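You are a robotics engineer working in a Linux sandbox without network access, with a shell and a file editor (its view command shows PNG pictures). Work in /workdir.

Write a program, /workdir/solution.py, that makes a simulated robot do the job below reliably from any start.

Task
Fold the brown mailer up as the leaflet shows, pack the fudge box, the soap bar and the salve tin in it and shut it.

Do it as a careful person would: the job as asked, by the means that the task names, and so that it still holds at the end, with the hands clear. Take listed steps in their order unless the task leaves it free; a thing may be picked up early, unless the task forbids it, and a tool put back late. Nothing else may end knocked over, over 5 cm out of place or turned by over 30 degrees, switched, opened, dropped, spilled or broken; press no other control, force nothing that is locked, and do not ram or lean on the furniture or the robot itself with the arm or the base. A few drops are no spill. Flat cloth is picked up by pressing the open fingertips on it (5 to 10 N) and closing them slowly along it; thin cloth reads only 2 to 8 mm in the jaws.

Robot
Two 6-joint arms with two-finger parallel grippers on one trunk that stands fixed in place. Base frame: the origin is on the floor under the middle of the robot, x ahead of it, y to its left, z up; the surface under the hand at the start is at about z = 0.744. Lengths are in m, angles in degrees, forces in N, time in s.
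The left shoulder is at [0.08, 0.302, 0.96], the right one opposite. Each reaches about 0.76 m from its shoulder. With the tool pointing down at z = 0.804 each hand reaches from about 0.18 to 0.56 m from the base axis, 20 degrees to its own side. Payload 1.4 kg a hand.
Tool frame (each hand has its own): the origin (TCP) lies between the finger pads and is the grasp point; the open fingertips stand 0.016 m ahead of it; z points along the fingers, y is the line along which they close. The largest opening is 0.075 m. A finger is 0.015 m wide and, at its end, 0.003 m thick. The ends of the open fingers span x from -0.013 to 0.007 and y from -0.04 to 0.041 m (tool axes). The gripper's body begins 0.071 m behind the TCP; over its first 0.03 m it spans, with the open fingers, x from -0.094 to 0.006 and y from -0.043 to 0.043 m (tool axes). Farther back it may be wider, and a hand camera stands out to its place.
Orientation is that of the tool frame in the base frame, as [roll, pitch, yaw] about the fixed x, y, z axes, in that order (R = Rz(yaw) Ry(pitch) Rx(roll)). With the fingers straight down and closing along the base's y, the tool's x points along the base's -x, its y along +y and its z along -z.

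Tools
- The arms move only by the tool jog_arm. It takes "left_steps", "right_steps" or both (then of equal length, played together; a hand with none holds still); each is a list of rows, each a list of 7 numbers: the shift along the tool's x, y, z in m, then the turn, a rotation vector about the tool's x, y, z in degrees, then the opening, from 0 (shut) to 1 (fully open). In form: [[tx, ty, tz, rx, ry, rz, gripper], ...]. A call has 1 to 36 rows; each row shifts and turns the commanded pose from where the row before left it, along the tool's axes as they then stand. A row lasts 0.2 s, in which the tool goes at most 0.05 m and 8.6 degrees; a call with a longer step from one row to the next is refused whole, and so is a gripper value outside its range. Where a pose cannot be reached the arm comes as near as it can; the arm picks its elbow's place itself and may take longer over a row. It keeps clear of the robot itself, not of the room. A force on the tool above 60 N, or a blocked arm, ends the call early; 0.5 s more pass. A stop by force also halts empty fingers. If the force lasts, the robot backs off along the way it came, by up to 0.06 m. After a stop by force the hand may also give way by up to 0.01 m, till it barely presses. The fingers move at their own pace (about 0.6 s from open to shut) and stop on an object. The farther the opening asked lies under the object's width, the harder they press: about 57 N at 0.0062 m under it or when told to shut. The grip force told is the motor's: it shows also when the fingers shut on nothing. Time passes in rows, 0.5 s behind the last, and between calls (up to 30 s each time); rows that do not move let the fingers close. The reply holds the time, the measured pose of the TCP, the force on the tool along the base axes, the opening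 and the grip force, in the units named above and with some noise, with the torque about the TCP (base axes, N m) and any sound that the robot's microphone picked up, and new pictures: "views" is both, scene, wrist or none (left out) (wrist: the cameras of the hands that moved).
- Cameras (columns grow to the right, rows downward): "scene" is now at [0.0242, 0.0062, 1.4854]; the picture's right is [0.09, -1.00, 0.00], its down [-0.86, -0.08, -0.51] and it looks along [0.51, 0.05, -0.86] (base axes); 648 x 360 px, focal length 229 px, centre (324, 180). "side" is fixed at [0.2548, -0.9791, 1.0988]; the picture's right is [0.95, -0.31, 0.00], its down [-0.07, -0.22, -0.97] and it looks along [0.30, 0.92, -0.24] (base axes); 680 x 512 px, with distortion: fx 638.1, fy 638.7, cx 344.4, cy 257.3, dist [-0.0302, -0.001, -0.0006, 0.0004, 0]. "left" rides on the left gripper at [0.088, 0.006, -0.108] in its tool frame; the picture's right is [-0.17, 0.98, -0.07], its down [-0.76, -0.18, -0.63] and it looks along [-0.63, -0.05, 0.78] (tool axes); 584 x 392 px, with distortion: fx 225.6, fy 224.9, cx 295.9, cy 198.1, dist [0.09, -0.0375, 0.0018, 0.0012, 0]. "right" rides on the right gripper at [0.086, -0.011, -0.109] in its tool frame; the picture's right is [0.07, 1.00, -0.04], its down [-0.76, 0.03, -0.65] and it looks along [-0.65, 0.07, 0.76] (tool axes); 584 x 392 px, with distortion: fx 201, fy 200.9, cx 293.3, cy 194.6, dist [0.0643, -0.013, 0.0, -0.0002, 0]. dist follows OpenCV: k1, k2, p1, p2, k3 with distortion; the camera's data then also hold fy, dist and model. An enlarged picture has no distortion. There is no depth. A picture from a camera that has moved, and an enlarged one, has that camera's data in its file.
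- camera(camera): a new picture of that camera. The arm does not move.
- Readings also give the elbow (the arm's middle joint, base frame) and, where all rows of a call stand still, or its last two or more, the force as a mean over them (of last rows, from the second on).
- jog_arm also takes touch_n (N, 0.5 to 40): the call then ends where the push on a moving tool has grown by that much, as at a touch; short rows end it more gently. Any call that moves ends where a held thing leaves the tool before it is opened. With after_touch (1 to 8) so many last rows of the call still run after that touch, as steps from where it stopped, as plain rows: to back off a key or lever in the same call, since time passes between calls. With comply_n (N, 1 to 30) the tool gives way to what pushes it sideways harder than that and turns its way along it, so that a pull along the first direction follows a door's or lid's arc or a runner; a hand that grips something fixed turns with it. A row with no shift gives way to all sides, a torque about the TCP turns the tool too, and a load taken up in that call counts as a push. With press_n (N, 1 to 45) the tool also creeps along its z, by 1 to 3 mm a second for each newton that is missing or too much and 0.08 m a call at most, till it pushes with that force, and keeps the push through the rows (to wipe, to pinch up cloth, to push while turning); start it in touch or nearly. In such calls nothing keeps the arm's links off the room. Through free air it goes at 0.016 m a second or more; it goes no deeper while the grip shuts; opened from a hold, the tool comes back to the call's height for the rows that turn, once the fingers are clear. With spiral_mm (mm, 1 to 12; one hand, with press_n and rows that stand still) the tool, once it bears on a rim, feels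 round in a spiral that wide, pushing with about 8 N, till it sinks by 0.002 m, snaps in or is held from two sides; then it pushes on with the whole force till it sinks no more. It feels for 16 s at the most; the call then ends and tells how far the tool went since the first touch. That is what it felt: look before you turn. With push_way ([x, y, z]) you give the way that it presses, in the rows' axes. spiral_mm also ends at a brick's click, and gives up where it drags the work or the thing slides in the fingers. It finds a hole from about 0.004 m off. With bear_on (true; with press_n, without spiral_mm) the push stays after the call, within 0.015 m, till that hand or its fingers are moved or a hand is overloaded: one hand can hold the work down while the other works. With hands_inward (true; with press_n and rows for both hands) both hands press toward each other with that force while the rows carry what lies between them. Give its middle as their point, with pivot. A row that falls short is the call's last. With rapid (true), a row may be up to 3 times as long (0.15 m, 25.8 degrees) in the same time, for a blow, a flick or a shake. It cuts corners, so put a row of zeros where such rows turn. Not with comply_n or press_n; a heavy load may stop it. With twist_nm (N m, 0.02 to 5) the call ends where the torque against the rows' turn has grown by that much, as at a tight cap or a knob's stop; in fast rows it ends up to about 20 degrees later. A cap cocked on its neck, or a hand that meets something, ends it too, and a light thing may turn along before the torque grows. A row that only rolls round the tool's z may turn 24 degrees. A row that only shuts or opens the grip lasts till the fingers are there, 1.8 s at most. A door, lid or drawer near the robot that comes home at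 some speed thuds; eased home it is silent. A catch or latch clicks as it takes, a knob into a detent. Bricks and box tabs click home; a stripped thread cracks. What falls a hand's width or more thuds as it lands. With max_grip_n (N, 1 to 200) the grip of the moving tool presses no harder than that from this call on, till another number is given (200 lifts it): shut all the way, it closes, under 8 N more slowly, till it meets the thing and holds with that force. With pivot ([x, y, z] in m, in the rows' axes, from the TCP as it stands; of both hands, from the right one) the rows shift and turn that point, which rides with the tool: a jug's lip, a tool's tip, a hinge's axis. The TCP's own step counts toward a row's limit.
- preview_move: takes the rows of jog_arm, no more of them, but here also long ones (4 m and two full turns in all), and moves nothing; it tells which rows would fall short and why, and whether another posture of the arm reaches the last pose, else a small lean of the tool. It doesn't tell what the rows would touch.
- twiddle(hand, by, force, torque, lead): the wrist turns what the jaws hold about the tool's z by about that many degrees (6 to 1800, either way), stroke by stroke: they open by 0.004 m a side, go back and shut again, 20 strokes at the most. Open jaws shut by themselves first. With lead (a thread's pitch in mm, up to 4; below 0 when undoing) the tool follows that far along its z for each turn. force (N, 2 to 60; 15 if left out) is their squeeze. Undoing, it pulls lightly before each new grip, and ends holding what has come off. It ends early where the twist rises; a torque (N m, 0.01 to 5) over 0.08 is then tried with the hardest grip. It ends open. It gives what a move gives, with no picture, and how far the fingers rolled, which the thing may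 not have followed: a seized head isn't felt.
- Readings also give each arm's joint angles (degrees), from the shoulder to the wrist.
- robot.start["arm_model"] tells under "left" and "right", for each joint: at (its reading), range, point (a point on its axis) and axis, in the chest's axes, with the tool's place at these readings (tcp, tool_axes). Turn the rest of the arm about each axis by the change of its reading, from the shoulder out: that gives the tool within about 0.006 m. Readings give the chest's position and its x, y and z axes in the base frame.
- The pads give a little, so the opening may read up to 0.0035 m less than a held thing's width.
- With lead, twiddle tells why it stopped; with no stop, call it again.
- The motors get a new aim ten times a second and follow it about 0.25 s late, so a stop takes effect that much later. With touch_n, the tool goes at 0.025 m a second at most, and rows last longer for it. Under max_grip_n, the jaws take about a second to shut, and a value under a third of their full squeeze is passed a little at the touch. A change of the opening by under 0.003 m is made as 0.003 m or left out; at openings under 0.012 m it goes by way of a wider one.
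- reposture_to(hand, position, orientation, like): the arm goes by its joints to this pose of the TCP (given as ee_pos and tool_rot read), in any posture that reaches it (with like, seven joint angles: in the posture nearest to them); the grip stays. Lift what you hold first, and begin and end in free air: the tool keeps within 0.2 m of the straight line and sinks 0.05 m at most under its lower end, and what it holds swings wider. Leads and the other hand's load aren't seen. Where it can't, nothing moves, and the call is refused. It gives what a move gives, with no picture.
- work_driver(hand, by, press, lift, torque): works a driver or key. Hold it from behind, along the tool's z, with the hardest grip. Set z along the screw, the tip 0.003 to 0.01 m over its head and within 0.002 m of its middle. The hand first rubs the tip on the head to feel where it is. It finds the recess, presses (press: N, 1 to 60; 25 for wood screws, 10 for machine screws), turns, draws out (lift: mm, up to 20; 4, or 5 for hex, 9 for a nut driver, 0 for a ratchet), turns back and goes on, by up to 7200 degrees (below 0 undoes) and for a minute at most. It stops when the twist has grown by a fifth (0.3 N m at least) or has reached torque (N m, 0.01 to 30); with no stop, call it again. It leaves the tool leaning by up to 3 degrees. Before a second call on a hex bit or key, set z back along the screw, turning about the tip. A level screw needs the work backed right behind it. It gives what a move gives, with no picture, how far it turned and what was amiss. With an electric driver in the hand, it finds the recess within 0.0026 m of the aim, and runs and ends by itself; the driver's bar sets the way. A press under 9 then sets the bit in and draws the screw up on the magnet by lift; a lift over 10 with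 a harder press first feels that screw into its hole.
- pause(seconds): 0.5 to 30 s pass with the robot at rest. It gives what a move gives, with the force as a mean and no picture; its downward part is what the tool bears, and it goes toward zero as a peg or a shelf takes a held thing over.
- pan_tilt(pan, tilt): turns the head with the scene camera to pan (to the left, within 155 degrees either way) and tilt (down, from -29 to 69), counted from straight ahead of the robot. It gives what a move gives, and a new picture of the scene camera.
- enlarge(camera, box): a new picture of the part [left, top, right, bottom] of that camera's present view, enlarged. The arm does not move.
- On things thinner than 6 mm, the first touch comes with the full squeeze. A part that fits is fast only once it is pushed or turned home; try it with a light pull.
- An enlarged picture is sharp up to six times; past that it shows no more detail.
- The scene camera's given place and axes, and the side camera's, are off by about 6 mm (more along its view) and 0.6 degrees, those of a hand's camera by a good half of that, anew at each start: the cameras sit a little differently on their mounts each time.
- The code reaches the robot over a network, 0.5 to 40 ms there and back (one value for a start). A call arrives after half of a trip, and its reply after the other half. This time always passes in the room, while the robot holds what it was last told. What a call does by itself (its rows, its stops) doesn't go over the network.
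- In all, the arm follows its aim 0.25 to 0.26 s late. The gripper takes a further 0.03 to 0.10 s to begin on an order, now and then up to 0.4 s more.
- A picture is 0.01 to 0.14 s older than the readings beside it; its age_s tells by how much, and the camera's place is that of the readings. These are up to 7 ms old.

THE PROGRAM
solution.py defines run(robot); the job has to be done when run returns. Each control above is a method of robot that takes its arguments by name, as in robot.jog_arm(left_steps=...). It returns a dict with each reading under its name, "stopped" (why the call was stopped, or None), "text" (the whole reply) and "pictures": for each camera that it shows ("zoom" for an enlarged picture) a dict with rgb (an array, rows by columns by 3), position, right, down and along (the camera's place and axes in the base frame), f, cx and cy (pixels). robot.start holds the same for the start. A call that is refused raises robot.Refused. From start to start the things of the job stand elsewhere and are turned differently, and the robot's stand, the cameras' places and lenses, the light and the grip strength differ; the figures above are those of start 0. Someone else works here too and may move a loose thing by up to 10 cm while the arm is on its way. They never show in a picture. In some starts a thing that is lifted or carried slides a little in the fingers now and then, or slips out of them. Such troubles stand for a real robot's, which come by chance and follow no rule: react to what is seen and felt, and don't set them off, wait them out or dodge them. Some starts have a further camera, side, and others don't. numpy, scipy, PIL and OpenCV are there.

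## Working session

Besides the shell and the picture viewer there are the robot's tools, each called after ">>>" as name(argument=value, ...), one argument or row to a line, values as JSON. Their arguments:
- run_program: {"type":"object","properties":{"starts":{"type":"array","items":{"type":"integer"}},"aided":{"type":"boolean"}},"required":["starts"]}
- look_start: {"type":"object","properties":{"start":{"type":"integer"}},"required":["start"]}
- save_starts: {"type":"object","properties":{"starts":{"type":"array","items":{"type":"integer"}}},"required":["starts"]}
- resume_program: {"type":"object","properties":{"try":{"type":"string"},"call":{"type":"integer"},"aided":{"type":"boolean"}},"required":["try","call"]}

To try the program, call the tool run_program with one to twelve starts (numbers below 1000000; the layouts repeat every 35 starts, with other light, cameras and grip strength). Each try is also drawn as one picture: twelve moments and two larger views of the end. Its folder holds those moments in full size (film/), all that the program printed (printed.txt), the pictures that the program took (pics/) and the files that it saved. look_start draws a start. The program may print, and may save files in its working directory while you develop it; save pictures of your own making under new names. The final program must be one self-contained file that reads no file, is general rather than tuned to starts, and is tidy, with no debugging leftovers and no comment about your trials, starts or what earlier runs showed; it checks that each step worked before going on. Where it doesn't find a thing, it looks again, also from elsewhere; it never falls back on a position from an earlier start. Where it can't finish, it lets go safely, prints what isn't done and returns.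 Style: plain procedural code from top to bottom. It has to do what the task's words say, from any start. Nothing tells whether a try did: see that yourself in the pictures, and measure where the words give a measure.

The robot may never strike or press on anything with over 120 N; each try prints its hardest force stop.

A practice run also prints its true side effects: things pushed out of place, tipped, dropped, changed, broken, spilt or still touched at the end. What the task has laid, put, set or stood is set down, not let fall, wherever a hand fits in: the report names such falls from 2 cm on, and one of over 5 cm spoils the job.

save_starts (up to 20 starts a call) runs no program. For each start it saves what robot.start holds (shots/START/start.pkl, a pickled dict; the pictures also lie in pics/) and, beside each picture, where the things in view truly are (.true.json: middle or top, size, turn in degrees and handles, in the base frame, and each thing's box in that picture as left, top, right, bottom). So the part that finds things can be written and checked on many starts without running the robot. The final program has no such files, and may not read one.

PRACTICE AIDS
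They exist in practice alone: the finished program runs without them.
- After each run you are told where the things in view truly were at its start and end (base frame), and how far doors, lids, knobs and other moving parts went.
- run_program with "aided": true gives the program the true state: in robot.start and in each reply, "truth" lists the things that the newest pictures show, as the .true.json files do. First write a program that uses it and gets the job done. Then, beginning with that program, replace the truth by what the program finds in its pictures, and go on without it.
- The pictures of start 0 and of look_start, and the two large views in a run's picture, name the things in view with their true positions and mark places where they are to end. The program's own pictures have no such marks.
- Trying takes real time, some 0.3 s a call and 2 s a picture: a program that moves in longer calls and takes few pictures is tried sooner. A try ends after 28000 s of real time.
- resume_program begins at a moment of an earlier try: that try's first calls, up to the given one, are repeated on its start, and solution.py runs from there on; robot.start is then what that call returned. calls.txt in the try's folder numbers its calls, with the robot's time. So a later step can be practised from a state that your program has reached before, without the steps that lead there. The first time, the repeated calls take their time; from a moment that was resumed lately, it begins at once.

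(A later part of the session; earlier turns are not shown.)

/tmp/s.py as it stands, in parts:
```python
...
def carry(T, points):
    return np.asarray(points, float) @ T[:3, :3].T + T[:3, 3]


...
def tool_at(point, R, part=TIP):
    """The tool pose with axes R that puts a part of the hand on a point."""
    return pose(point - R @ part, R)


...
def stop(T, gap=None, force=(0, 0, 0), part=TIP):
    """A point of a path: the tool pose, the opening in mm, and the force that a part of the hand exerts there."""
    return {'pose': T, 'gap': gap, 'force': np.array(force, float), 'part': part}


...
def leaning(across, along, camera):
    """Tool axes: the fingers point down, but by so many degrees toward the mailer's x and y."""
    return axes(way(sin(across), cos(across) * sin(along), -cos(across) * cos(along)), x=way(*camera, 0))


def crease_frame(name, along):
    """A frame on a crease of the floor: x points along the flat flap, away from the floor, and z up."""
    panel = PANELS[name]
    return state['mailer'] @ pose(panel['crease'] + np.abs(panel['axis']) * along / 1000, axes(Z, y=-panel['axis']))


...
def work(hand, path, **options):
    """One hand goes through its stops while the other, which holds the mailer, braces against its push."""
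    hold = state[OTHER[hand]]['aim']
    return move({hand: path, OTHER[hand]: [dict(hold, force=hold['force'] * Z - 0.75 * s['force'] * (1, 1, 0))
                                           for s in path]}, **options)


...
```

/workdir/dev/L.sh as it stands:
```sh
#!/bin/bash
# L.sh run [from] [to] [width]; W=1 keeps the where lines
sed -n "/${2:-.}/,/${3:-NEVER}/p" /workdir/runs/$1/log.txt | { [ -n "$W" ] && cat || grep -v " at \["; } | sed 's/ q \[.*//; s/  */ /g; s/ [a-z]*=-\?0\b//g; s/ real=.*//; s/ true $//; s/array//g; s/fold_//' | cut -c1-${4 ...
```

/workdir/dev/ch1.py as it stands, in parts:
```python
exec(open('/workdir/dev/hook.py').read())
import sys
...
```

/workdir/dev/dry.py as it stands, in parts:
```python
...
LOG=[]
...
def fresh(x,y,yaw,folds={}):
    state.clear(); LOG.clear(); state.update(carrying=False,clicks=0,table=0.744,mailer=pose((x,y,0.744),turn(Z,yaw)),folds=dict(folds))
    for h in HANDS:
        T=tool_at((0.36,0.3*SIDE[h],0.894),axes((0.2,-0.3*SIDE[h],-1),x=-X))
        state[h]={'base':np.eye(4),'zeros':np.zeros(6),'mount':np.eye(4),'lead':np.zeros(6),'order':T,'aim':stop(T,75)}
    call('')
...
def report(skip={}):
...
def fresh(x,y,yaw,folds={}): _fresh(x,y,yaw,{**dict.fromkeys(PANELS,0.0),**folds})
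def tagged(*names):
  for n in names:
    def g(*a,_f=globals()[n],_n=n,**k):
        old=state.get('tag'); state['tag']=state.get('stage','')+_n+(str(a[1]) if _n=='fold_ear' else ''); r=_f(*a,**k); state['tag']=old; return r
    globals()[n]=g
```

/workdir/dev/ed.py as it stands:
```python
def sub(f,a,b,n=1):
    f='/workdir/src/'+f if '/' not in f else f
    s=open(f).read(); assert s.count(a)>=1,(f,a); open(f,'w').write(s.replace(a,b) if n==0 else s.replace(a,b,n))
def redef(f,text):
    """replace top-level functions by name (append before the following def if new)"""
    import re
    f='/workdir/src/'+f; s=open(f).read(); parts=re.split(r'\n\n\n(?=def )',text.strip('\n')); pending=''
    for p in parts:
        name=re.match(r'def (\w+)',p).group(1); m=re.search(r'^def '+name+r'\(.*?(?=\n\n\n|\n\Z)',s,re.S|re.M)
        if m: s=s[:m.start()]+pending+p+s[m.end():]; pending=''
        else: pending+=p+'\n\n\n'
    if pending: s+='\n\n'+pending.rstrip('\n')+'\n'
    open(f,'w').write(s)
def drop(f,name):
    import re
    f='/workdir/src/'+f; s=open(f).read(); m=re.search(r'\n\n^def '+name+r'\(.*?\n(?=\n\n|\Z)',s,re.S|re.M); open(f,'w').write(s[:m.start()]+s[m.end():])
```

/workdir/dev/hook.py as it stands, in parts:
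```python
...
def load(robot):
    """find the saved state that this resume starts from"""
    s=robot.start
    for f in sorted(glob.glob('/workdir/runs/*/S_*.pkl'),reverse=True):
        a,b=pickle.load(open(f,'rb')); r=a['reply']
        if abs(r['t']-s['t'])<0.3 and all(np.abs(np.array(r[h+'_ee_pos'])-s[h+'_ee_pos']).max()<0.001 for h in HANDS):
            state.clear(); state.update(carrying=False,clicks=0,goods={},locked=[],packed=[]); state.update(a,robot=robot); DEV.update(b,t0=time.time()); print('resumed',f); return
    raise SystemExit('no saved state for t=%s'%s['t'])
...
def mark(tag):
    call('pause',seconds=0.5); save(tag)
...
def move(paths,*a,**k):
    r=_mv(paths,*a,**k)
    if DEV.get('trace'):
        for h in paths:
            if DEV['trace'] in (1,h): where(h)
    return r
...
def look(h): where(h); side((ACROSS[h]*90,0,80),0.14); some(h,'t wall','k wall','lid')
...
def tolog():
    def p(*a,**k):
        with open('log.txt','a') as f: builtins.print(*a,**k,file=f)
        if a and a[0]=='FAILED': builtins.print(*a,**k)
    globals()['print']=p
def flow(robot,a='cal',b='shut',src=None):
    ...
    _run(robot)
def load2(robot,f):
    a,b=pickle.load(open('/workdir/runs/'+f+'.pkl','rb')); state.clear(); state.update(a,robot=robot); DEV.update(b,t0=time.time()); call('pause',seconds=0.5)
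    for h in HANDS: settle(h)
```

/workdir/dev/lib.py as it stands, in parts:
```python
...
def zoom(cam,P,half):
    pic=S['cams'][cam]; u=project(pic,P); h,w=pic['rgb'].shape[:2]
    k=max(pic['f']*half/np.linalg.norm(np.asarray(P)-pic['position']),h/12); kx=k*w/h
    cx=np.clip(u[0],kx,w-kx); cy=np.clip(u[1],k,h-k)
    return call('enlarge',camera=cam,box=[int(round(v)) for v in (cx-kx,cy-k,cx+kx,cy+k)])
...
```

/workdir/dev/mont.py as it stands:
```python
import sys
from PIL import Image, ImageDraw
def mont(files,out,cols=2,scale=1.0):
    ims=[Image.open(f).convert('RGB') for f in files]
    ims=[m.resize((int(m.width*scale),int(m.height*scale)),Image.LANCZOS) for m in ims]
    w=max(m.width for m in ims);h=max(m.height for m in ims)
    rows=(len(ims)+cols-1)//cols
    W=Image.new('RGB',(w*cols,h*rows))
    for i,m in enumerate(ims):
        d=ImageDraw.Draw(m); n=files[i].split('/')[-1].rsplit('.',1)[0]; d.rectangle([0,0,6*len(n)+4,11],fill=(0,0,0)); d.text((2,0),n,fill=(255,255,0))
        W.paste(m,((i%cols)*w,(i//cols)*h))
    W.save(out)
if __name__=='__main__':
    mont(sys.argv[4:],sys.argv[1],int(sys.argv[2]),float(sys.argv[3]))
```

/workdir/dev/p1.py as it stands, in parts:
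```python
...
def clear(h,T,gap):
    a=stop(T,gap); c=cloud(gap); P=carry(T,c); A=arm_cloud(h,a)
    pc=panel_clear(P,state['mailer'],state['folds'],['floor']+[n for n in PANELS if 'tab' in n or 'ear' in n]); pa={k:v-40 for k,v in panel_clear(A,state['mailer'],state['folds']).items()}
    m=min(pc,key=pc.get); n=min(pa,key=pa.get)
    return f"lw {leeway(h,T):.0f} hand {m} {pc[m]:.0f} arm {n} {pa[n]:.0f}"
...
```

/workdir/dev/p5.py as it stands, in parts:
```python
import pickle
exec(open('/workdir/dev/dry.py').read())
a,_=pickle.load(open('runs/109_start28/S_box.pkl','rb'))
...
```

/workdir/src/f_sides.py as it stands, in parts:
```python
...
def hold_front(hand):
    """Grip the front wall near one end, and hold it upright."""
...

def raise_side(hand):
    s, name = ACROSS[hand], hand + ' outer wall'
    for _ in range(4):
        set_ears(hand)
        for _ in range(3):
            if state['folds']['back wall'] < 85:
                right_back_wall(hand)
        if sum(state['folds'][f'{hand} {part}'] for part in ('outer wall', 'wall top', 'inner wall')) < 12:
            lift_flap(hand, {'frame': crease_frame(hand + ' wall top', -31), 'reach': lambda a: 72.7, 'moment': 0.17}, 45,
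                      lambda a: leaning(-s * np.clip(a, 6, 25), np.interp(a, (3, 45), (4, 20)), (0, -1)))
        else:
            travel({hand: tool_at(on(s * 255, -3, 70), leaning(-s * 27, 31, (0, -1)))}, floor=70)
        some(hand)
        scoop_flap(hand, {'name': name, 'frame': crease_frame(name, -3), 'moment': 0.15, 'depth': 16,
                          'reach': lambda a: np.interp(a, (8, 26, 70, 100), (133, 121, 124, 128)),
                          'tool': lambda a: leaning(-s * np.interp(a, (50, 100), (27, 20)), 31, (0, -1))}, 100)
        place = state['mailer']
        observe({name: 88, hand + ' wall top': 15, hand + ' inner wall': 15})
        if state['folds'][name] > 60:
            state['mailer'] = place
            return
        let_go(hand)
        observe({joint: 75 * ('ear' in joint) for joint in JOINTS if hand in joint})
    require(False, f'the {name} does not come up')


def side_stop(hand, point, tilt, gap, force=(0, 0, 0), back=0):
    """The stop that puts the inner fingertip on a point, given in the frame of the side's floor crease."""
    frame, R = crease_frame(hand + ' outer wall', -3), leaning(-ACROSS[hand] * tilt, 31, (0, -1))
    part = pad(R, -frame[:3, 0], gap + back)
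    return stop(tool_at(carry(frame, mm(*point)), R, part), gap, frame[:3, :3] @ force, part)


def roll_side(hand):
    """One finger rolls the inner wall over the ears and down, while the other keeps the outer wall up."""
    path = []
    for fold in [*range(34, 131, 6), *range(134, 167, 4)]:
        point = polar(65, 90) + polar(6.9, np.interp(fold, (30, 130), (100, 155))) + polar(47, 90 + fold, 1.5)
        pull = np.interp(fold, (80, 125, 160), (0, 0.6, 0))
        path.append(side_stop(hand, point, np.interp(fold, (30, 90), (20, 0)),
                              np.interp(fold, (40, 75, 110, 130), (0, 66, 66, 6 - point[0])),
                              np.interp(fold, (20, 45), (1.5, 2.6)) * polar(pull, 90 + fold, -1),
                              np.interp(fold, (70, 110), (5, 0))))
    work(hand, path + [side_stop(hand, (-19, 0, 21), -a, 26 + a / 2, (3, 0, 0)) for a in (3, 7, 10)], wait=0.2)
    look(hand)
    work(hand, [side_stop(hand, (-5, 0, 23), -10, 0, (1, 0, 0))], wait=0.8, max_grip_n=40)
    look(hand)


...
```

```bash
cd /workdir && cat > dev/sides.py <<'E'
import glob,re,sys
for d in sorted(sum([glob.glob('/workdir/runs/'+a+'*') for a in sys.argv[1:]],[])):
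    L=open(d+'/log.txt').read().split('\n'); cur=None
    for i,l in enumerate(L):
        if l.startswith('FAILED box') and '-a' not in sys.argv: break
        if l.startswith('raise_side'):
            h='l' if ' low=' in l else 'r'; o=d[14:].replace('_start','_')+' '+h+' @'+l.split()[1]; last=None
            for m in L[i+1:]:
                if m.startswith(('release','FAILED','raise_side')): break
                if 'click' in m: o+=' CLICK'
                p=re.search(r' at \[(.*?)\]',m)
                if p: last=[round(float(v)) for v in p.group(1).split()]
                if m.startswith('     ') and h+'wt=' in m:
                    f=dict(x.split('=') for x in m.split()); o+=f" | {abs(last[0]) if last else ''},{last[1] if last else ''},{last[2] if last else ''} {f[h+'wt']}/{f[h+'iw']}"; e=f" bw{f['bw']} fw{f['fw']}"
            print(o+e)
E
python3 dev/sides.py 109 115 117 | cut -c1-170
```

```text
109_28 l @346 | 78,-6,24 27/134 | 98,-5,29 51/126 | 97,-7,26 65/115 CLICK | 96,-6,21 80/100 bw89 fw91
109_28 r @408 | 77,-4,24 97/65 | 95,-3,29 69/111 CLICK | 97,-5,26 86/94 bw89 fw91
115_70 l @264 | 77,-6,23 30/132 | 96,-4,26 58/122 | 92,-3,24 65/115 CLICK | 90,-2,22 80/101 bw87 fw91
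115_70 r @323 | 76,-5,22 90/73 | 95,-5,27 72/108 CLICK | 92,-2,24 90/91 bw88 fw91
115_71 l @264 | 78,-6,22 29/133 | 98,-5,26 57/123 CLICK | 96,-6,23 80/100 bw88 fw91
115_71 r @318 | 77,-4,24 95/68 | 95,-2,28 69/111 CLICK | 97,-4,25 86/95 bw88 fw91
115_72 l @265 | 80,-3,23 83/84 | 97,-4,28 67/113 CLICK | 99,-6,24 82/98 bw88 fw91
115_72 r @319 | 77,-2,24 94/67 | 95,-1,28 69/111 CLICK | 100,-3,27 86/94 bw88 fw91
115_73 l @277 | 78,-5,22 29/133 | 97,-4,26 57/123 CLICK | 95,-3,23 84/96 bw88 fw91
115_73 r @331 | 80,-3,22 32/131 | 99,-3,26 57/122 CLICK | 97,-3,23 83/97 bw88 fw91
117_74 l @277 | 78,-7,22 30/132 | 97,-6,26 58/122 | 99,-9,22 65/115 CLICK | 97,-8,21 80/100 bw88 fw91
117_74 r @339 | 79,-6,21 32/131 | 98,-5,25 58/121 CLICK | 95,-4,24 80/100 bw88 fw91
117_75 l @386 | 80,-4,25 86/80 | 97,-3,30 67/113 CLICK | 100,-6,27 81/99 bw89 fw91
117_75 r @440 | 78,-3,25 24/135 | 96,-4,28 42/130 | 102,-7,28 60/120 | 102,-6,24 79/101 CLICK | 102,-7,23 81/100 bw89 fw91
117_76 l @308 | 76,-1,27 23/136 | 94,-2,31 42/130 | 99,-4,28 58/121 | 99,-5,24 65/115 | 99,-5,21 66/114 bw88 fw91
117_77 l @273 | 78,1,30 19/137 | 96,0,34 40/131 | 102,-3,31 58/122 | 102,-5,26 60/120 | 102,-8,24 59/120 bw91 fw91
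117_78 l @400 bw91 fw91Traceback (most recent call last):
  File "/workdir/dev/sides.py", line 14, in <module>
    f=dict(x.split('=') for x in m.split()); o+=f" | {abs(last[0]) if last else ''},{last[1] if last else ''},{last[2] if last else ''} {f[h+'wt']}/{f[h+'iw']}"; e=f" bw{f['bw']} fw{f['fw']}"
                                                                                                                                                                          ~^^^^^^
KeyError: 'bw'
```

```bash
cd /workdir && sed -n 1,75p src/b_model.py; cat dev/v.sh; for s in 76 77 78 80 82 83; do ls runs/117_start$s/pics | grep -c side; done
```

```text
# ---------------------------------------------------------------- the mailer

CARD = 0.003
ACROSS = {'left': -1.0, 'right': 1.0}
ALONG = {'front': -1.0, 'back': 1.0}


def cut_panels():
    """The die-cut: for each panel its parent, a point of its crease, the way it points and its outline."""
    def both(half):
        return half + [(-x, y) for x, y in half[::-1]]

    panels = {
        'floor': (None, (0, 0), Y, both([(98.3, -59), (98.3, 59)])),
        'front wall': ('floor', (0, -59), -Y, both([(95.3, -123.6), (95.3, -59)])),
        'back wall': ('floor', (0, 59), Y, both([(95.3, 59), (95.3, 124)])),
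        'lid': ('back wall', (0, 124), Y, both([(87.3, 124), (87.3, 238.6)])),
        'tuck': ('lid', (0, 238.6), Y, both([(82.5, 238.6), (82.5, 277.6), (79.6, 286.4), (72.2, 293.8), (63.4, 296.7)])),
    }
    for side, s in ACROSS.items():
        ear = [(95.3, 62.3), (146, 62.3), (150, 66.3), (150, 106), (125, 119.5), (95.3, 121.7)]
        for name, parent, crease, outline in (
                ('front ear', 'front wall', 95.3, [(x, -y) for x, y in ear[::-1]]),
                ('back ear', 'back wall', 95.3, ear),
                ('outer wall', 'floor', 98.3, [(98.3, -60.3), (163.3, -60.3), (163.3, 60.3), (98.3, 60.3)]),
                ('wall top', side + ' outer wall', 163.3, [(163.3, -56), (170.2, -56), (170.2, 56), (163.3, 56)]),
                ('inner wall', side + ' wall top', 170.2, [(170.2, -55.7), (233, -53), (233, 53), (170.2, 55.7)]),
                ('front tab', side + ' inner wall', 233, [(233, -41.5), (236, -41.5), (236, -20.5), (233, -20.5)]),
                ('back tab', side + ' inner wall', 233, [(233, 20.5), (236, 20.5), (236, 41.5), (233, 41.5)]),
                ('wing', 'lid', 87.3, [(87.3, 126.5), (95, 128), (105, 132), (115, 139), (125, 149), (135, 162),
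                                       (143, 175), (143, 211.5), (87.3, 231.3)])):
            panels[side + ' ' + name] = (parent, (s * crease, 0), s * X, [(s * x, y) for x, y in outline][::int(s)])
    return {name: {'parent': parent, 'crease': mm(*crease, 1.5), 'axis': np.cross(way, Z),
                   'outline': mm(*[(x, y, 1.5) for x, y in outline])}
            for name, (parent, crease, way, outline) in panels.items()}


PANELS = cut_panels()


def within(name, points, margin=0.0):
    """Which points of the flat blank's plane lie in a panel."""
    corners = PANELS[name]['outline']
    outward = unit(np.cross(np.roll(corners, -1, 0) - corners, Z))
    return (points @ outward.T - (corners * outward).sum(1) < margin).all(-1)


def cut_edges():
    """Points along the cut edges of the flat blank, their outward directions and their panels."""
    points, outward, owners = [], [], []
    for name, panel in PANELS.items():
        for a, b in zip(panel['outline'], np.roll(panel['outline'], -1, 0)):
            count = int(np.linalg.norm(b - a) / 0.005)
            points += [a + (b - a) * (i + 0.5) / count for i in range(count)]
            outward += [unit(np.cross(b - a, Z))] * count
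            owners += [name] * count
    points, outward, owners = np.array(points), np.array(outward), np.array(owners)
    crease = np.any([within(name, points + 0.001 * outward) for name in PANELS], 0)
    notch = np.linalg.norm(points - mm(0, -123.6, 1.5), axis=1) < 0.012
    return points[~crease & ~notch], outward[~crease & ~notch], owners[~crease & ~notch]


EDGE_POINTS, EDGE_OUTWARD, EDGE_OWNERS = cut_edges()


def panel_poses(place, folds):
    """For each panel, the pose that carries it from the flat blank to where it is now."""
    poses = {None: place}
    for name, panel in PANELS.items():
        poses[name] = poses[panel['parent']]
        if folds.get(name):
            poses[name] = poses[name] @ about(panel['crease'], panel['axis'], folds[name])
    return poses
#!/bin/bash
# v.sh cols scale [grep] [sed range] [run]
R=${5:-$(ls -d /workdir/runs/* | tail -1)}
rm -f /workdir/pics/m.png
python3 /workdir/dev/mont.py /workdir/pics/m.png $1 $2 $(ls $R/pics/*.png | grep -v /000_ | grep -E "${3:-.}" | sed -n "${4:-p}")
40
38
42
40
40
40
```

```bash
cd /workdir && sed -i "s/f\['bw'\]/f.get('bw')/; s/f\['fw'\]/f.get('fw')/" dev/sides.py; python3 dev/sides.py 117_start78 117_start79 117_start8 | cut -c1-150; ls runs/117_start83/pics | grep -E "zoom|side" | tr '\n' ' ' | tail -c 1700 | head -c 700; grep -n -E "^ *25[0-9]|^ *26[0-9]" runs/117_start83/calls.txt | cut -c1-80
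```

```text
000_side.json 000_side.png 005_zoom.json 005_zoom.png 025_zoom.json 025_zoom.png 046_zoom.json 046_zoom.png 051_zoom.json 051_zoom.png 054_zoom.json 054_zoom.png 057_zoom.json 057_zoom.png 069_zoom.json 069_zoom.png 070_zoom.json 070_zoom.png 082_zoom.json 082_zoom.png 085_zoom.json 085_zoom.png 096_zoom.json 096_zoom.png 103_zoom.json 103_zoom.png 116_side.json 116_side.png 132_side.json 132_side.png 138_zoom.json 138_zoom.png 153_zoom.json 153_zoom.png 170_side.json 170_side.png 176_zoom.json 176_zoom.png 188_zoom.json 188_zoom.png 195_zoom.json 195_zoom.png 200_side.json 200_side.png 205_zoom.json 205_zoom.png 210_side.json 210_side.png 215_zoom.json 215_zoom.png 222_zoom.json 222_zoom.pn250:250 389.9 s jog_arm
251:251 389.9 s camera
252:252 389.9 s enlarge
253:253 390.5 s camera
254:254 397.1 s jog_arm
255:255 397.1 s enlarge
256:256 397.1 s camera
257:257 397.1 s camera
258:258 398.7 s jog_arm
259:259 398.7 s enlarge
260:260 398.7 s camera
261:261 398.7 s camera
262:262 402.1 s jog_arm
263:263 402.1 s enlarge
264:264 402.1 s camera
265:265 402.1 s camera
266:266 404.3 s jog_arm
267:267 405.1 s reposture_to
268:268 405.8 s reposture_to
269:269 406.5 s jog_armTraceback (most recent call last):
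  File "/workdir/dev/sides.py", line 15, in <module>
    print(o+e)
            ^
NameError: name 'e' is not defined. Did you mean: 're'?
```

```bash
cd /workdir && sed -i "s/last=None/last=None; e=''/" dev/sides.py; python3 dev/sides.py 117_start78 117_start79 117_start8 | cut -c1-150; R=runs/117_start83/pics; Q=runs/117_start76/pics; ls $Q | grep -E "^3[012].*png" | tr '\n' ' '; python3 dev/mont.py pics/m.png 3 0.62 $R/255_zoom.png $R/259_zoom.png $R/263_zoom.png $Q/311_zoom.png $Q/315_zoom.png $Q/329_zoom.png
```

```text
117_78 l @400
117_78 l @405 | 182,-46,59 1/1 bwNone fwNone
117_78 l @419 | 83,-9,20 78/92 | 98,-9,25 69/111 | 101,-13,21 70/110 | 102,-11,22 69/111 | 103,-10,23 70/110 bw90 fw90
117_79 l @307 | 78,-6,22 32/132 | 97,-5,26 57/122 CLICK | 95,-6,23 81/100 bw89 fw91
117_79 r @361 | 77,-6,23 92/70 | 97,-6,27 68/112 CLICK | 99,-7,23 89/92 bw89 fw91
117_80 l @292 | 78,-4,25 26/134 | 95,-4,29 42/130 | 101,-8,27 59/121 | 101,-8,23 62/118 | 100,-8,22 66/114 bw88 fw91
117_81 l @268 | 78,-7,22 30/132 | 97,-5,26 57/122 CLICK | 99,-9,23 80/100 bw88 fw91
117_81 r @322 | 77,-6,24 94/68 | 97,-5,29 68/112 CLICK | 100,-8,26 88/93 bw88 fw91
117_82 l @294 | 76,-6,24 24/135 | 94,-7,28 44/129 | 101,-10,26 59/121 | 101,-9,23 61/118 | 101,-8,22 62/118 bw89 fw91
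117_83 l @252 | 79,-6,22 34/129 | 98,-6,26 54/125 | 101,-9,24 59/120 | 102,-8,24 60/120 | 102,-7,23 60/120 bw84 fw91
117_85 l @326 | 79,-7,22 33/131 | 96,-5,26 59/121 CLICK | 88,-3,22 80/100 bw87 fw91
117_85 r @380 | 77,-4,24 90/73 | 96,-4,28 68/112 CLICK | 90,1,26 87/93 bw88 fw91
117_86 l @302 | 78,-4,23 26/134 | 96,-4,27 47/128 | 103,-6,26 59/120 | 102,-6,24 65/115 CLICK | 103,-6,24 80/101 bw89 fw91
117_86 r @369 | 76,-5,23 92/70 | 96,-5,27 69/111 CLICK | 100,-7,25 83/98 bw89 fw91
303_scene.png 304_zoom.png 305_scene.png 311_scene.png 312_zoom.png 313_scene.png 317_scene.png 318_zoom.png 319_scene.png 325_side.png 326_scene.png Traceback (most recent call last):
  File "/workdir/dev/mont.py", line 14, in <module>
    mont(sys.argv[4:],sys.argv[1],int(sys.argv[2]),float(sys.argv[3]))
    ~~~~^^^^^^^^^^^^^^^^^^^^^^^^^^^^^^^^^^^^^^^^^^^^^^^^^^^^^^^^^^^^^^
  File "/workdir/dev/mont.py", line 4, in mont
    ims=[Image.open(f).convert('RGB') for f in files]
         ~~~~~~~~~~^^^
    fp = builtins.open(filename, "rb")
FileNotFoundError: [Errno 2] No such file or directory: 'runs/117_start83/pics/255_zoom.png'
```

View /workdir/pics/m.png

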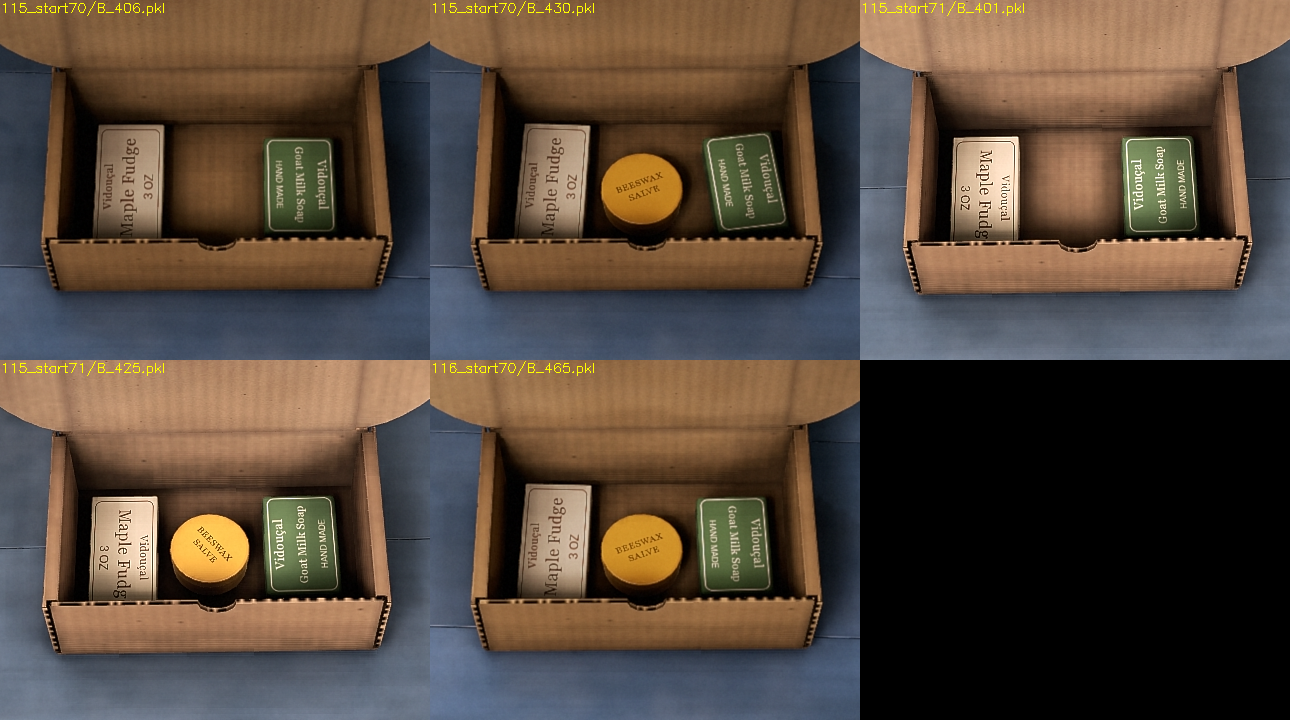

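```bash
cd /workdir && rm pics/m.png; R=runs/117_start83/pics; ls $R | grep -E "^2[5-9].*zoom.png" | tr '\n' ' '; python3 dev/mont.py pics/m.png 3 0.66 $(ls $R/*zoom.png | grep -E "/2[6-9]" | sed -n 2,4p)
```

```text
256_zoom.png 264_zoom.png 278_zoom.png 281_zoom.png 285_zoom.png 289_zoom.png 297_zoom.png 
```

```bash
cd /workdir && R=runs/117_start83/pics; python3 dev/mont.py pics/m.png 3 0.75 $R/281_zoom.png $R/285_zoom.png $R/289_zoom.png
```

```text
(no output)
```

View /workdir/pics/m.png

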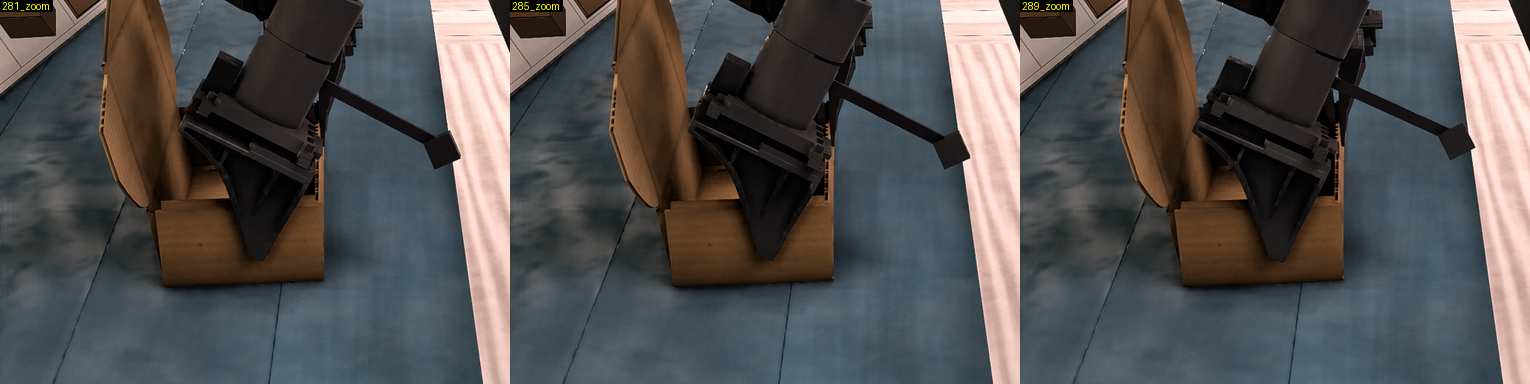

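```bash
cd /workdir && cp src/f_sides.py dev/f_sides_pry.py && python3 - <<'E'
exec(open('/workdir/dev/ed.py').read())
sub('f_sides.py',"def raise_side(hand):","ROLL_AT, ROLL_PITCH = 16, 39     # where along a side wall the hand rolls it, and how far it leans off the lid\n\n\ndef raise_side(hand):") if 'def raise_side' in open('/workdir/src/f_sides.py').read() else print('??')
sub('f_sides.py',"on(s * 255, -3, 70), leaning(-s * 27, 31, (0, -1))","on(s * 255, ROLL_AT, 70), leaning(-s * 27, ROLL_PITCH, (0, -1))")
sub('f_sides.py',"crease_frame(name, -3)","crease_frame(name, ROLL_AT)")
sub('f_sides.py',"(27, 20)), 31, (0, -1))","(27, 20)), ROLL_PITCH, (0, -1))")
redef('f_sides.py','''def side_stop(hand, point, tilt, gap, force=(0, 0, 0), back=0, pitch=0):
    """The stop that puts the inner fingertip on a point, given in the frame of the side's floor crease."""
    frame, R = crease_frame(hand + ' outer wall', ROLL_AT), leaning(-ACROSS[hand] * tilt, ROLL_PITCH + pitch, (0, -1))
    part = pad(R, -frame[:3, 0], gap + back)
    return stop(tool_at(carry(frame, mm(*point)), R, part), gap, frame[:3, :3] @ force, part)
''')
E
cat > dev/p8.py <<'E'
import pickle
exec(open('/workdir/dev/dry.py').read())
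a,_=pickle.load(open('runs/117_start83/S_ears.pkl','rb'))
def palm(h): work(h,[side_stop(h,(-8,0,z),0,11,pitch=p) for z,p in ((24,0),(24,45-ROLL_PITCH),(10,45-ROLL_PITCH))])
tagged('scoop_flap','roll_side','palm')
def set_ears(h): pass
for ROLL_AT,ROLL_PITCH in ((-3,31),(10,35),(16,39),(24,44)):
  print('==',ROLL_AT,ROLL_PITCH)
  for h in HANDS[:1]:
    fresh(0.41,0,-90,{**a['folds'],'back wall':88,'lid':-3}); hold_front(OTHER[h]); LOG.clear(); raise_side(h); roll_side(h); palm(h); LOG[:]=[e for e in LOG if e[6]]
    sk=[h+' '+n for n in('outer wall','wall top','inner wall','front tab','back tab','front ear','back ear')]
    report({t:sk for t in('scoop_flap','roll_side','palm')})
E
python3 dev/p8.py
```

```text
== -3 31
scoop_flap left 25 leeway 39 [-3, 30, 136, -15, 61, 12] hands 79 table 28 {}
scoop_flap right 16 leeway 51 [32, 32, 124, 24, 70, -53] hands 79 table 70 {'front wall': 0}
roll_side left 35 leeway 52 [29, 13, 123, 8, 86, 36] hands 30 table 54 {'front wall': 10, 'tuck': 10}
roll_side right 35 leeway 51 [32, 32, 124, 27, 73, -53] hands 35 table 70 {'front wall': 0}
palm left 5 leeway 40 [40, 29, 135, -22, 117, 30] hands 49 table 7 {'front wall': 0}
palm right 5 leeway 51 [32, 32, 124, 25, 71, -53] hands 59 table 70 {'front wall': 0}
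== 10 35
scoop_flap left 25 leeway 39 [-2, 26, 136, -18, 61, 16] hands 79 table 21 {'tuck': 10}
scoop_flap right 16 leeway 51 [32, 32, 124, 24, 70, -53] hands 79 table 70 {'front wall': 0}
roll_side left 35 leeway 50 [29, 14, 124, 3, 87, 36] hands 29 table 43 {'tuck': 5}
roll_side right 35 leeway 51 [32, 32, 124, 27, 73, -53] hands 35 table 70 {'front wall': 0}
palm left 5 leeway 43 [38, 31, 132, -21, 116, 29] hands 50 table 7 {'front wall': 1, 'ARM left inner wall': 12}
palm right 5 leeway 51 [32, 32, 124, 25, 71, -53] hands 61 table 70 {'front wall': 0}
== 16 39
scoop_flap left 26 leeway 37 [-1, 25, 138, -23, 62, 20] hands 78 table 13 {}
scoop_flap right 16 leeway 51 [32, 32, 124, 24, 70, -53] hands 78 table 70 {'front wall': 0}
roll_side left 35 leeway 47 [29, 13, 127, -3, 89, 37] hands 27 table 33 {'tuck': 6}
roll_side right 35 leeway 51 [32, 32, 124, 27, 73, -53] hands 36 table 70 {'front wall': 0}
palm left 4 leeway 44 [38, 31, 131, -21, 116, 28] hands 48 table 7 {'front wall': 5, 'ARM left inner wall': 10, 'ARM left front tab': 11}
palm right 4 leeway 51 [32, 32, 124, 25, 71, -53] hands 63 table 70 {'front wall': 0}
== 24 44
scoop_flap left 26 leeway 35 [-1, 26, 140, -32, 61, 23] hands 77 table 3 {}
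scoop_flap right 16 leeway 51 [32, 32, 124, 24, 70, -53] hands 77 table 70 {'front wall': 0}
roll_side left 35 leeway 44 [29, 13, 131, -11, 91, 38] hands 24 table 19 {'tuck': 8, 'ARM left front tab': 11}
roll_side right 35 leeway 51 [32, 32, 124, 27, 73, -53] hands 38 table 70 {'front wall': 0}
palm left 4 leeway 46 [37, 32, 129, -21, 115, 28] hands 44 table 7 {'front wall': 10, 'ARM left inner wall': 7, 'ARM left front tab': 10}
palm right 4 leeway 51 [32, 32, 124, 25, 71, -53] hands 65 table 70 {'front wall': 0}
```

```bash
cd /workdir && sed -i 's/ROLL_AT, ROLL_PITCH = 16, 39/ROLL_AT, ROLL_PITCH = 11, 37/' src/f_sides.py && cat > solution.py <<'E'
exec(open('/workdir/dev/hook.py').read())
def latch_side(hand):
    mark('rolled')
    work(hand, [side_stop(hand, (-9, 0, 24), 0, 13, (1, 0, 0), pitch=3)], wait=0.6); look(hand)
    for z,f in ((18,4),(12,8),(8,12),(6,18),(6,26),(6,34)):
        work(hand, [side_stop(hand, (-9, 0, z), 0, 13, (1, 0, -f), pitch=3)], wait=0.6); look(hand)
    raise SystemExit
s=open('/workdir/src/f_sides.py').read(); s=s[s.index('def roll_side'):s.index("    work(hand, [side_stop(hand, (-5, 0, 23)")]; exec(s)
def run(robot):
    try: flow(robot,'box','box',src='117_start83/S_ears')
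    except SystemExit: pass
E
```

```text
(no output)
```

>>> resume_program(
  try="117_start83",
  call=232,
  aided=true,
)

```text
start 83: the program ran to its end; ended at 413 s after 61 calls; force stops 0; side effects: farm box front is still touched; farm box left side is still touched; farm box left inner is still touched; farm box left roll is still touched; picture: runs/118_start83/film.png
truly, at the start (base frame, m): brown mailer middle [0.442, -0.123, 0.749], turned 12.0 degrees; fudge box middle [0.301, 0.318, 0.758], turned 84.0 degrees; brown mailer inside top [0.441, -0.119, 0.75], turned 12.0 degrees; soap bar middle [0.468, 0.259, 0.757], turned -89.0 degrees; salve tin middle [0.555, -0.322, 0.756], turned -10.0 degrees; brown mailer tuck flap middle [0.388, 0.139, 0.749], turned to -0.0 degrees (shut 90.0, open 0.0); brown mailer left lid wing middle [0.296, 0.033, 0.749], turned to 0.0 degrees (shut 90.0, open 0.0); brown mailer left wall top middle [0.278, -0.157, 0.749], turned to -0.0 degrees (shut 90.0, open 0.0); brown mailer lid middle [0.405, 0.055, 0.749], turned to -0.0 degrees (shut 90.0, open 0.0); brown mailer left outer wall middle [0.313, -0.15, 0.749], turned to -0.0 degrees (shut 90.0, open 0.0); brown mailer left inner wall middle [0.243, -0.164, 0.749], turned to -0.0 degrees (shut 90.0, open 0.0); brown mailer left front ear middle [0.341, -0.236, 0.749], turned to -0.0 degrees (shut 90.0, open 0.0); brown mailer left back ear middle [0.305, -0.059, 0.749], turned to 0.0 degrees (shut 90.0, open 0.0); brown mailer back wall middle [0.423, -0.033, 0.749], turned to -0.0 degrees (shut 90.0, open 0.0); brown mailer right lid wing middle [0.514, 0.077, 0.749], turned to 0.0 degrees (shut 90.0, open 0.0); brown mailer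 front wall middle [0.46, -0.213, 0.749], turned to 0.0 degrees (shut 90.0, open 0.0)
truly, at the end (base frame, m): brown mailer middle [0.419, -0.008, 0.749], turned -91.0 degrees; fudge box middle [0.324, 0.392, 0.758], turned 84.0 degrees; brown mailer inside top [0.423, -0.008, 0.75], turned -91.0 degrees; soap bar middle [0.566, 0.405, 0.757], turned -68.0 degrees; salve tin middle [0.555, -0.322, 0.756], turned -10.0 degrees; brown mailer left outer wall middle [0.421, 0.09, 0.782], turned to 89.8 degrees (shut 90.0, open 0.0); brown mailer left inner wall middle [0.421, 0.082, 0.784], turned to 107.3 degrees (shut 90.0, open 0.0); brown mailer left front ear middle [0.389, 0.087, 0.78], turned to 89.6 degrees (shut 90.0, open 0.0); brown mailer right front ear middle [0.385, -0.103, 0.78], turned to 89.3 degrees (shut 90.0, open 0.0); brown mailer left back ear middle [0.457, 0.086, 0.782], turned to 89.5 degrees (shut 90.0, open 0.0); brown mailer left wall top middle [0.421, 0.087, 0.815], turned to 69.5 degrees (shut 90.0, open 0.0); brown mailer front wall middle [0.361, -0.007, 0.781], turned to 91.2 degrees (shut 90.0, open 0.0); brown mailer right back ear middle [0.453, -0.104, 0.782], turned to 90.2 degrees (shut 90.0, open 0.0); brown mailer right outer wall middle [0.416, -0.139, 0.749], turned to 0.1 degrees (shut 90.0, open 0.0); brown mailer back wall middle [0.481, -0.01, 0.781], turned to 84.6 degrees (shut 90.0, open 0.0); brown mailer right wall top middle [0.415, -0.175, 0.749], turned to -0.3 degrees (shut 90.0, open 0.0)
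truly, parts that move: brown mailer tuck flap turns from 90 (shut) to 0 (open) degrees: -0 at the start, -0 to 44.9 on the way, 20 at the end; brown mailer left lid wing turns from 90 (shut) to 0 (open) degrees: 0 at the start, 0 to 0.1 on the way, -0 at the end; brown mailer left wall top turns from 90 (shut) to 0 (open) degrees: -0 at the start, -0 to 69.7 on the way, 69.5 at the end; brown mailer lid turns from 90 (shut) to 0 (open) degrees: -0 at the start, -16.6 to 1.9 on the way, -3.4 at the end; brown mailer left outer wall turns from 90 (shut) to 0 (open) degrees: -0 at the start, -0 to 90.4 on the way, 89.8 at the end; brown mailer left inner wall turns from 90 (shut) to 0 (open) degrees: -0 at the start, -0 to 130.2 on the way, 107.3 at the end; brown mailer left front ear turns from 90 (shut) to 0 (open) degrees: -0 at the start, -76.5 to 158.8 on the way, 89.6 at the end; brown mailer left back ear turns from 90 (shut) to 0 (open) degrees: 0 at the start, -72.4 to 153.6 on the way, 89.5 at the end
```

```bash
cd /workdir && W=1 dev/L.sh 118_start83 raise_side; R=runs/118_start83/pics; python3 dev/mont.py pics/m.png 3 0.75 $(ls $R/*zoom.png | tail -5 | sed -n '1p;3p;5p')
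```

```text
raise_side 255 t=392 moved -1,0,0.0 low=77 lwt=15 liw=15 | err -0.4,-1.0,-0.0 true l=-3 lfe=92 low=81 lwt=10 liw=41
257 left at [-79. 8. 22.] err [ 0.3 -3. -0.5] F [-0.9 0.4 -0.6] gap 30.3
 lwt=34 l=-3 low=90 liw=130 lfe=91 lbe=90 bw=84 fw=91
SAVED rolled at call 261 t=401
262 left at [-87.9 10.7 27.4] err [ 1.4 -0.3 1.9] F [-1.7 -0.7 -0.1] gap 14.3
 lwt=45 l=-3 low=90 liw=126 lfe=90 lbe=90 bw=85 fw=91
266 left at [-88.8 10.5 21.5] err [ 0.5 -0.5 2. ] F [-0.8 1. -6.8] gap 13.6
 lwt=50 l=-3 low=90 liw=124 lfe=90 lbe=90 bw=85 fw=91
270 left at [-89.1 7.4 12.7] err [ 0.2 -3.6 -0.8] F [ -0.1 1.1 -12.2] gap 13.3
 lwt=53 l=-3 low=90 liw=122 lfe=90 lbe=90 bw=85 fw=91
274 NOTE ['stopped in row 1 (left hand): the held thing left the tool; the commanded pose is now the measured one'] stopped in row 1 (left hand): the held thing left the 
277 left at [-89.5 7.3 10. ] err [-0.2 -3.7 0.5] F [ -0.9 1.9 -17.9] gap 12.6
 lwt=66 l=-3 low=90 liw=111 lfe=90 lbe=90 bw=85 fw=91
281 left at [-92.2 2.2 4.6] err [-2.9 -8.8 -2.9] F [ -2.8 1.1 -24.9] gap 12.6
 lwt=70 l=-3 low=90 liw=107 lfe=90 lbe=90 bw=85 fw=91
285 left at [-93. -0.6 0.6] err [ -3.7 -11.6 -6.9] F [ -2.8 -2.3 -30.2] gap 12.6
 lwt=70 l=-3 low=90 liw=107 lfe=90 lbe=90 bw=85 fw=91
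289 NOTE ["left hand out of reach, approached as far as the arm can: row 1 (row 1: the arm would meet the robot's body; short by 0.025 m and 5.0 degrees)"] None
290 left at [-93.3 8.5 12.4] err [ 6.2 9. 11.7] F [ 0.1 0.4 -3.4] gap 12.9
 lwt=70 l=-3 low=90 liw=107 lfe=90 lbe=90 bw=85 fw=91
```

```bash
cd /workdir; cat > solution.py <<'E'
exec(open('/workdir/dev/hook.py').read())
def run(robot):
    tolog(); load2(robot,'118_start83/S_rolled'); hand='left'
    a,b=pickle.load(open('/workdir/runs/118_start83/S_rolled.pkl','rb'))
    move({'right':[a['right']['aim']]})
    work(hand, [side_stop(hand, (-9, 0, 24), 0, 13, (1, 0, 0), pitch=3)], wait=0.4); look(hand)
    work(hand, [side_stop(hand, (-9, 0, z), 0, 13, (1, 0, -f), pitch=3) for z,f in ((18,4),(12,7))], wait=0.2); look(hand)
    work(hand, [side_stop(hand, (-4, 0, 11), 0, 0, (1, 0, -7), pitch=3)], wait=1.2, max_grip_n=8); look(hand)
    for z,f in ((9,12),(9,16),(9,20),(9,24)):
        work(hand, [side_stop(hand, (-4, 0, z), 0, 0, (1, 0, -f), pitch=3)], wait=0.6); look(hand)
E
sed -i 's/^def load2(robot,f):/def load2(robot,f,keep=False):/; s/^    for h in HANDS: settle(h)$/    for h in HANDS*(not keep): settle(h)/' dev/hook.py; sed -i "s/S_rolled'); hand/S_rolled',True); hand/; /a,b=pickle/d; /move({'right'/d" solution.py
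```

```text
(no output)
```

>>> resume_program(
  try="118_start83",
  call=261,
  aided=true,
)

```text
start 83: the program ran to its end; ended at 412 s after 29 calls; force stops 0; side effects: farm box front is still touched; farm box right front ear is still touched; farm box left side is still touched; farm box left inner is still touched; farm box left roll is still touched; picture: runs/119_start83/film.png
truly, at the start (base frame, m): brown mailer middle [0.442, -0.123, 0.749], turned 12.0 degrees; fudge box middle [0.301, 0.318, 0.758], turned 84.0 degrees; brown mailer inside top [0.441, -0.119, 0.75], turned 12.0 degrees; soap bar middle [0.468, 0.259, 0.757], turned -89.0 degrees; salve tin middle [0.555, -0.322, 0.756], turned -10.0 degrees; brown mailer tuck flap middle [0.388, 0.139, 0.749], turned to -0.0 degrees (shut 90.0, open 0.0); brown mailer left lid wing middle [0.296, 0.033, 0.749], turned to 0.0 degrees (shut 90.0, open 0.0); brown mailer left wall top middle [0.278, -0.157, 0.749], turned to -0.0 degrees (shut 90.0, open 0.0); brown mailer lid middle [0.405, 0.055, 0.749], turned to -0.0 degrees (shut 90.0, open 0.0); brown mailer left outer wall middle [0.313, -0.15, 0.749], turned to -0.0 degrees (shut 90.0, open 0.0); brown mailer left inner wall middle [0.243, -0.164, 0.749], turned to -0.0 degrees (shut 90.0, open 0.0); brown mailer left front ear middle [0.341, -0.236, 0.749], turned to -0.0 degrees (shut 90.0, open 0.0); brown mailer left back ear middle [0.305, -0.059, 0.749], turned to 0.0 degrees (shut 90.0, open 0.0); brown mailer back wall middle [0.423, -0.033, 0.749], turned to -0.0 degrees (shut 90.0, open 0.0); brown mailer right lid wing middle [0.514, 0.077, 0.749], turned to 0.0 degrees (shut 90.0, open 0.0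); brown mailer front wall middle [0.46, -0.213, 0.749], turned to 0.0 degrees (shut 90.0, open 0.0)
truly, at the end (base frame, m): brown mailer middle [0.418, -0.009, 0.749], turned -91.0 degrees; fudge box middle [0.324, 0.392, 0.758], turned 84.0 degrees; brown mailer inside top [0.422, -0.009, 0.75], turned -91.0 degrees; soap bar middle [0.566, 0.405, 0.757], turned -68.0 degrees; brown mailer left outer wall middle [0.42, 0.09, 0.782], turned to 90.4 degrees (shut 90.0, open 0.0); brown mailer left inner wall middle [0.42, 0.083, 0.785], turned to 118.9 degrees (shut 90.0, open 0.0); brown mailer left front ear middle [0.388, 0.087, 0.78], turned to 89.9 degrees (shut 90.0, open 0.0); brown mailer left back ear middle [0.456, 0.086, 0.782], turned to 89.9 degrees (shut 90.0, open 0.0); brown mailer left wall top middle [0.42, 0.086, 0.816], turned to 60.7 degrees (shut 90.0, open 0.0); brown mailer right front ear middle [0.368, -0.126, 0.78], turned to 24.4 degrees (shut 90.0, open 0.0); brown mailer front wall middle [0.359, -0.007, 0.781], turned to 91.1 degrees (shut 90.0, open 0.0); brown mailer right outer wall middle [0.415, -0.14, 0.749], turned to 0.0 degrees (shut 90.0, open 0.0); brown mailer right back ear middle [0.451, -0.104, 0.782], turned to 90.1 degrees (shut 90.0, open 0.0); brown mailer right wall top middle [0.414, -0.175, 0.749], turned to -0.3 degrees (shut 90.0, open 0.0); brown mailer back wall middle [0.48, -0.01, 0.781], turned to 84.7 degrees (shut 90.0, open 0.0); brown mailer left lid wing middle [0.494, 0.101, 0.871], turned to -0.0 degrees (shut 90.0, open 0.0)
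truly, parts that move: brown mailer tuck flap turns from 90 (shut) to 0 (open) degrees: -0 at the start, -0 to -0 on the way, -0 at the end; brown mailer left lid wing turns from 90 (shut) to 0 (open) degrees: 0 at the start, 0 to 0 on the way, -0 at the end; brown mailer left wall top turns from 90 (shut) to 0 (open) degrees: -0 at the start, -0 to 60.7 on the way, 60.7 at the end; brown mailer lid turns from 90 (shut) to 0 (open) degrees: -0 at the start, -3.4 to -0 on the way, -3.4 at the end; brown mailer left outer wall turns from 90 (shut) to 0 (open) degrees: -0 at the start, -0 to 90.4 on the way, 90.4 at the end; brown mailer left inner wall turns from 90 (shut) to 0 (open) degrees: -0 at the start, -0 to 130.2 on the way, 118.9 at the end; brown mailer left front ear turns from 90 (shut) to 0 (open) degrees: -0 at the start, -0 to 91.8 on the way, 89.9 at the end; brown mailer left back ear turns from 90 (shut) to 0 (open) degrees: 0 at the start, 0 to 90 on the way, 89.9 at the end
```

```bash
cd /workdir && W=1 dev/L.sh 119_start83
```

```text
263 left at [-88. 10.9 27.3] err [ 1.3 -0.1 1.8] F [-2. -0.5 0.9] gap 14.6
 lwt=45 l=-3 low=90 liw=126 lfe=90 lbe=90 bw=85 fw=91
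267 left at [-88.8 9.5 13.6] err [ 0.5 -1.5 0.1] F [ 0. 0. -8.1] gap 13.6
 lwt=50 l=-3 low=90 liw=124 lfe=90 lbe=90 bw=85 fw=91
271 left at [-95.2 8.7 12.8] err [-0.9 -2.3 0.3] F [ 1.1 1.3 -10.2] gap 8.5
 lwt=59 l=-3 low=90 liw=121 lfe=90 lbe=90 bw=85 fw=91
275 left at [-96.2 8. 11.7] err [-1.9 -3. 1.2] F [ -1. 0.3 -18.4] gap 8.5
 lwt=59 l=-3 low=90 liw=120 lfe=90 lbe=90 bw=85 fw=91
279 left at [-97.1 5.4 9.3] err [-2.8 -5.6 -1.2] F [ 0.7 1.9 -22.5] gap 8.5
 lwt=60 l=-3 low=90 liw=120 lfe=90 lbe=90 bw=85 fw=91
283 left at [-98.4 2. 4.6] err [-4.1 -9. -5.9] F [ 0.7 1.3 -23.4] gap 8.5
 lwt=60 l=-3 low=90 liw=119 lfe=90 lbe=90 bw=85 fw=91
287 left at [-99.5 1.1 3.1] err [-5.2 -9.9 -7.4] F [ -0.5 0.1 -26.3] gap 8.5
 lwt=61 l=-3 low=90 liw=119 lfe=90 lbe=90 bw=85 fw=91
```

```bash
cd /workdir && python3 - <<'E'
import cv2,glob,numpy as np
fs=sorted(glob.glob('runs/118_start83/pics/*zoom.png'))[-5:-2]
ims=[cv2.imread(f) for f in fs]; print(ims[0].shape)
cv2.imwrite('pics/m.png',np.hstack([cv2.resize(i[110:400,190:500],None,fx=1.5,fy=1.5,interpolation=cv2.INTER_CUBIC) for i in ims]).astype(np.float32).__truediv__(255).__pow__(0.6)*255)
E
```

```text
(513, 680, 3)[ WARN:0@0.046] global loadsave.cpp:1063 imwrite_ Unsupported depth image for selected encoder is fallbacked to CV_8U.
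```

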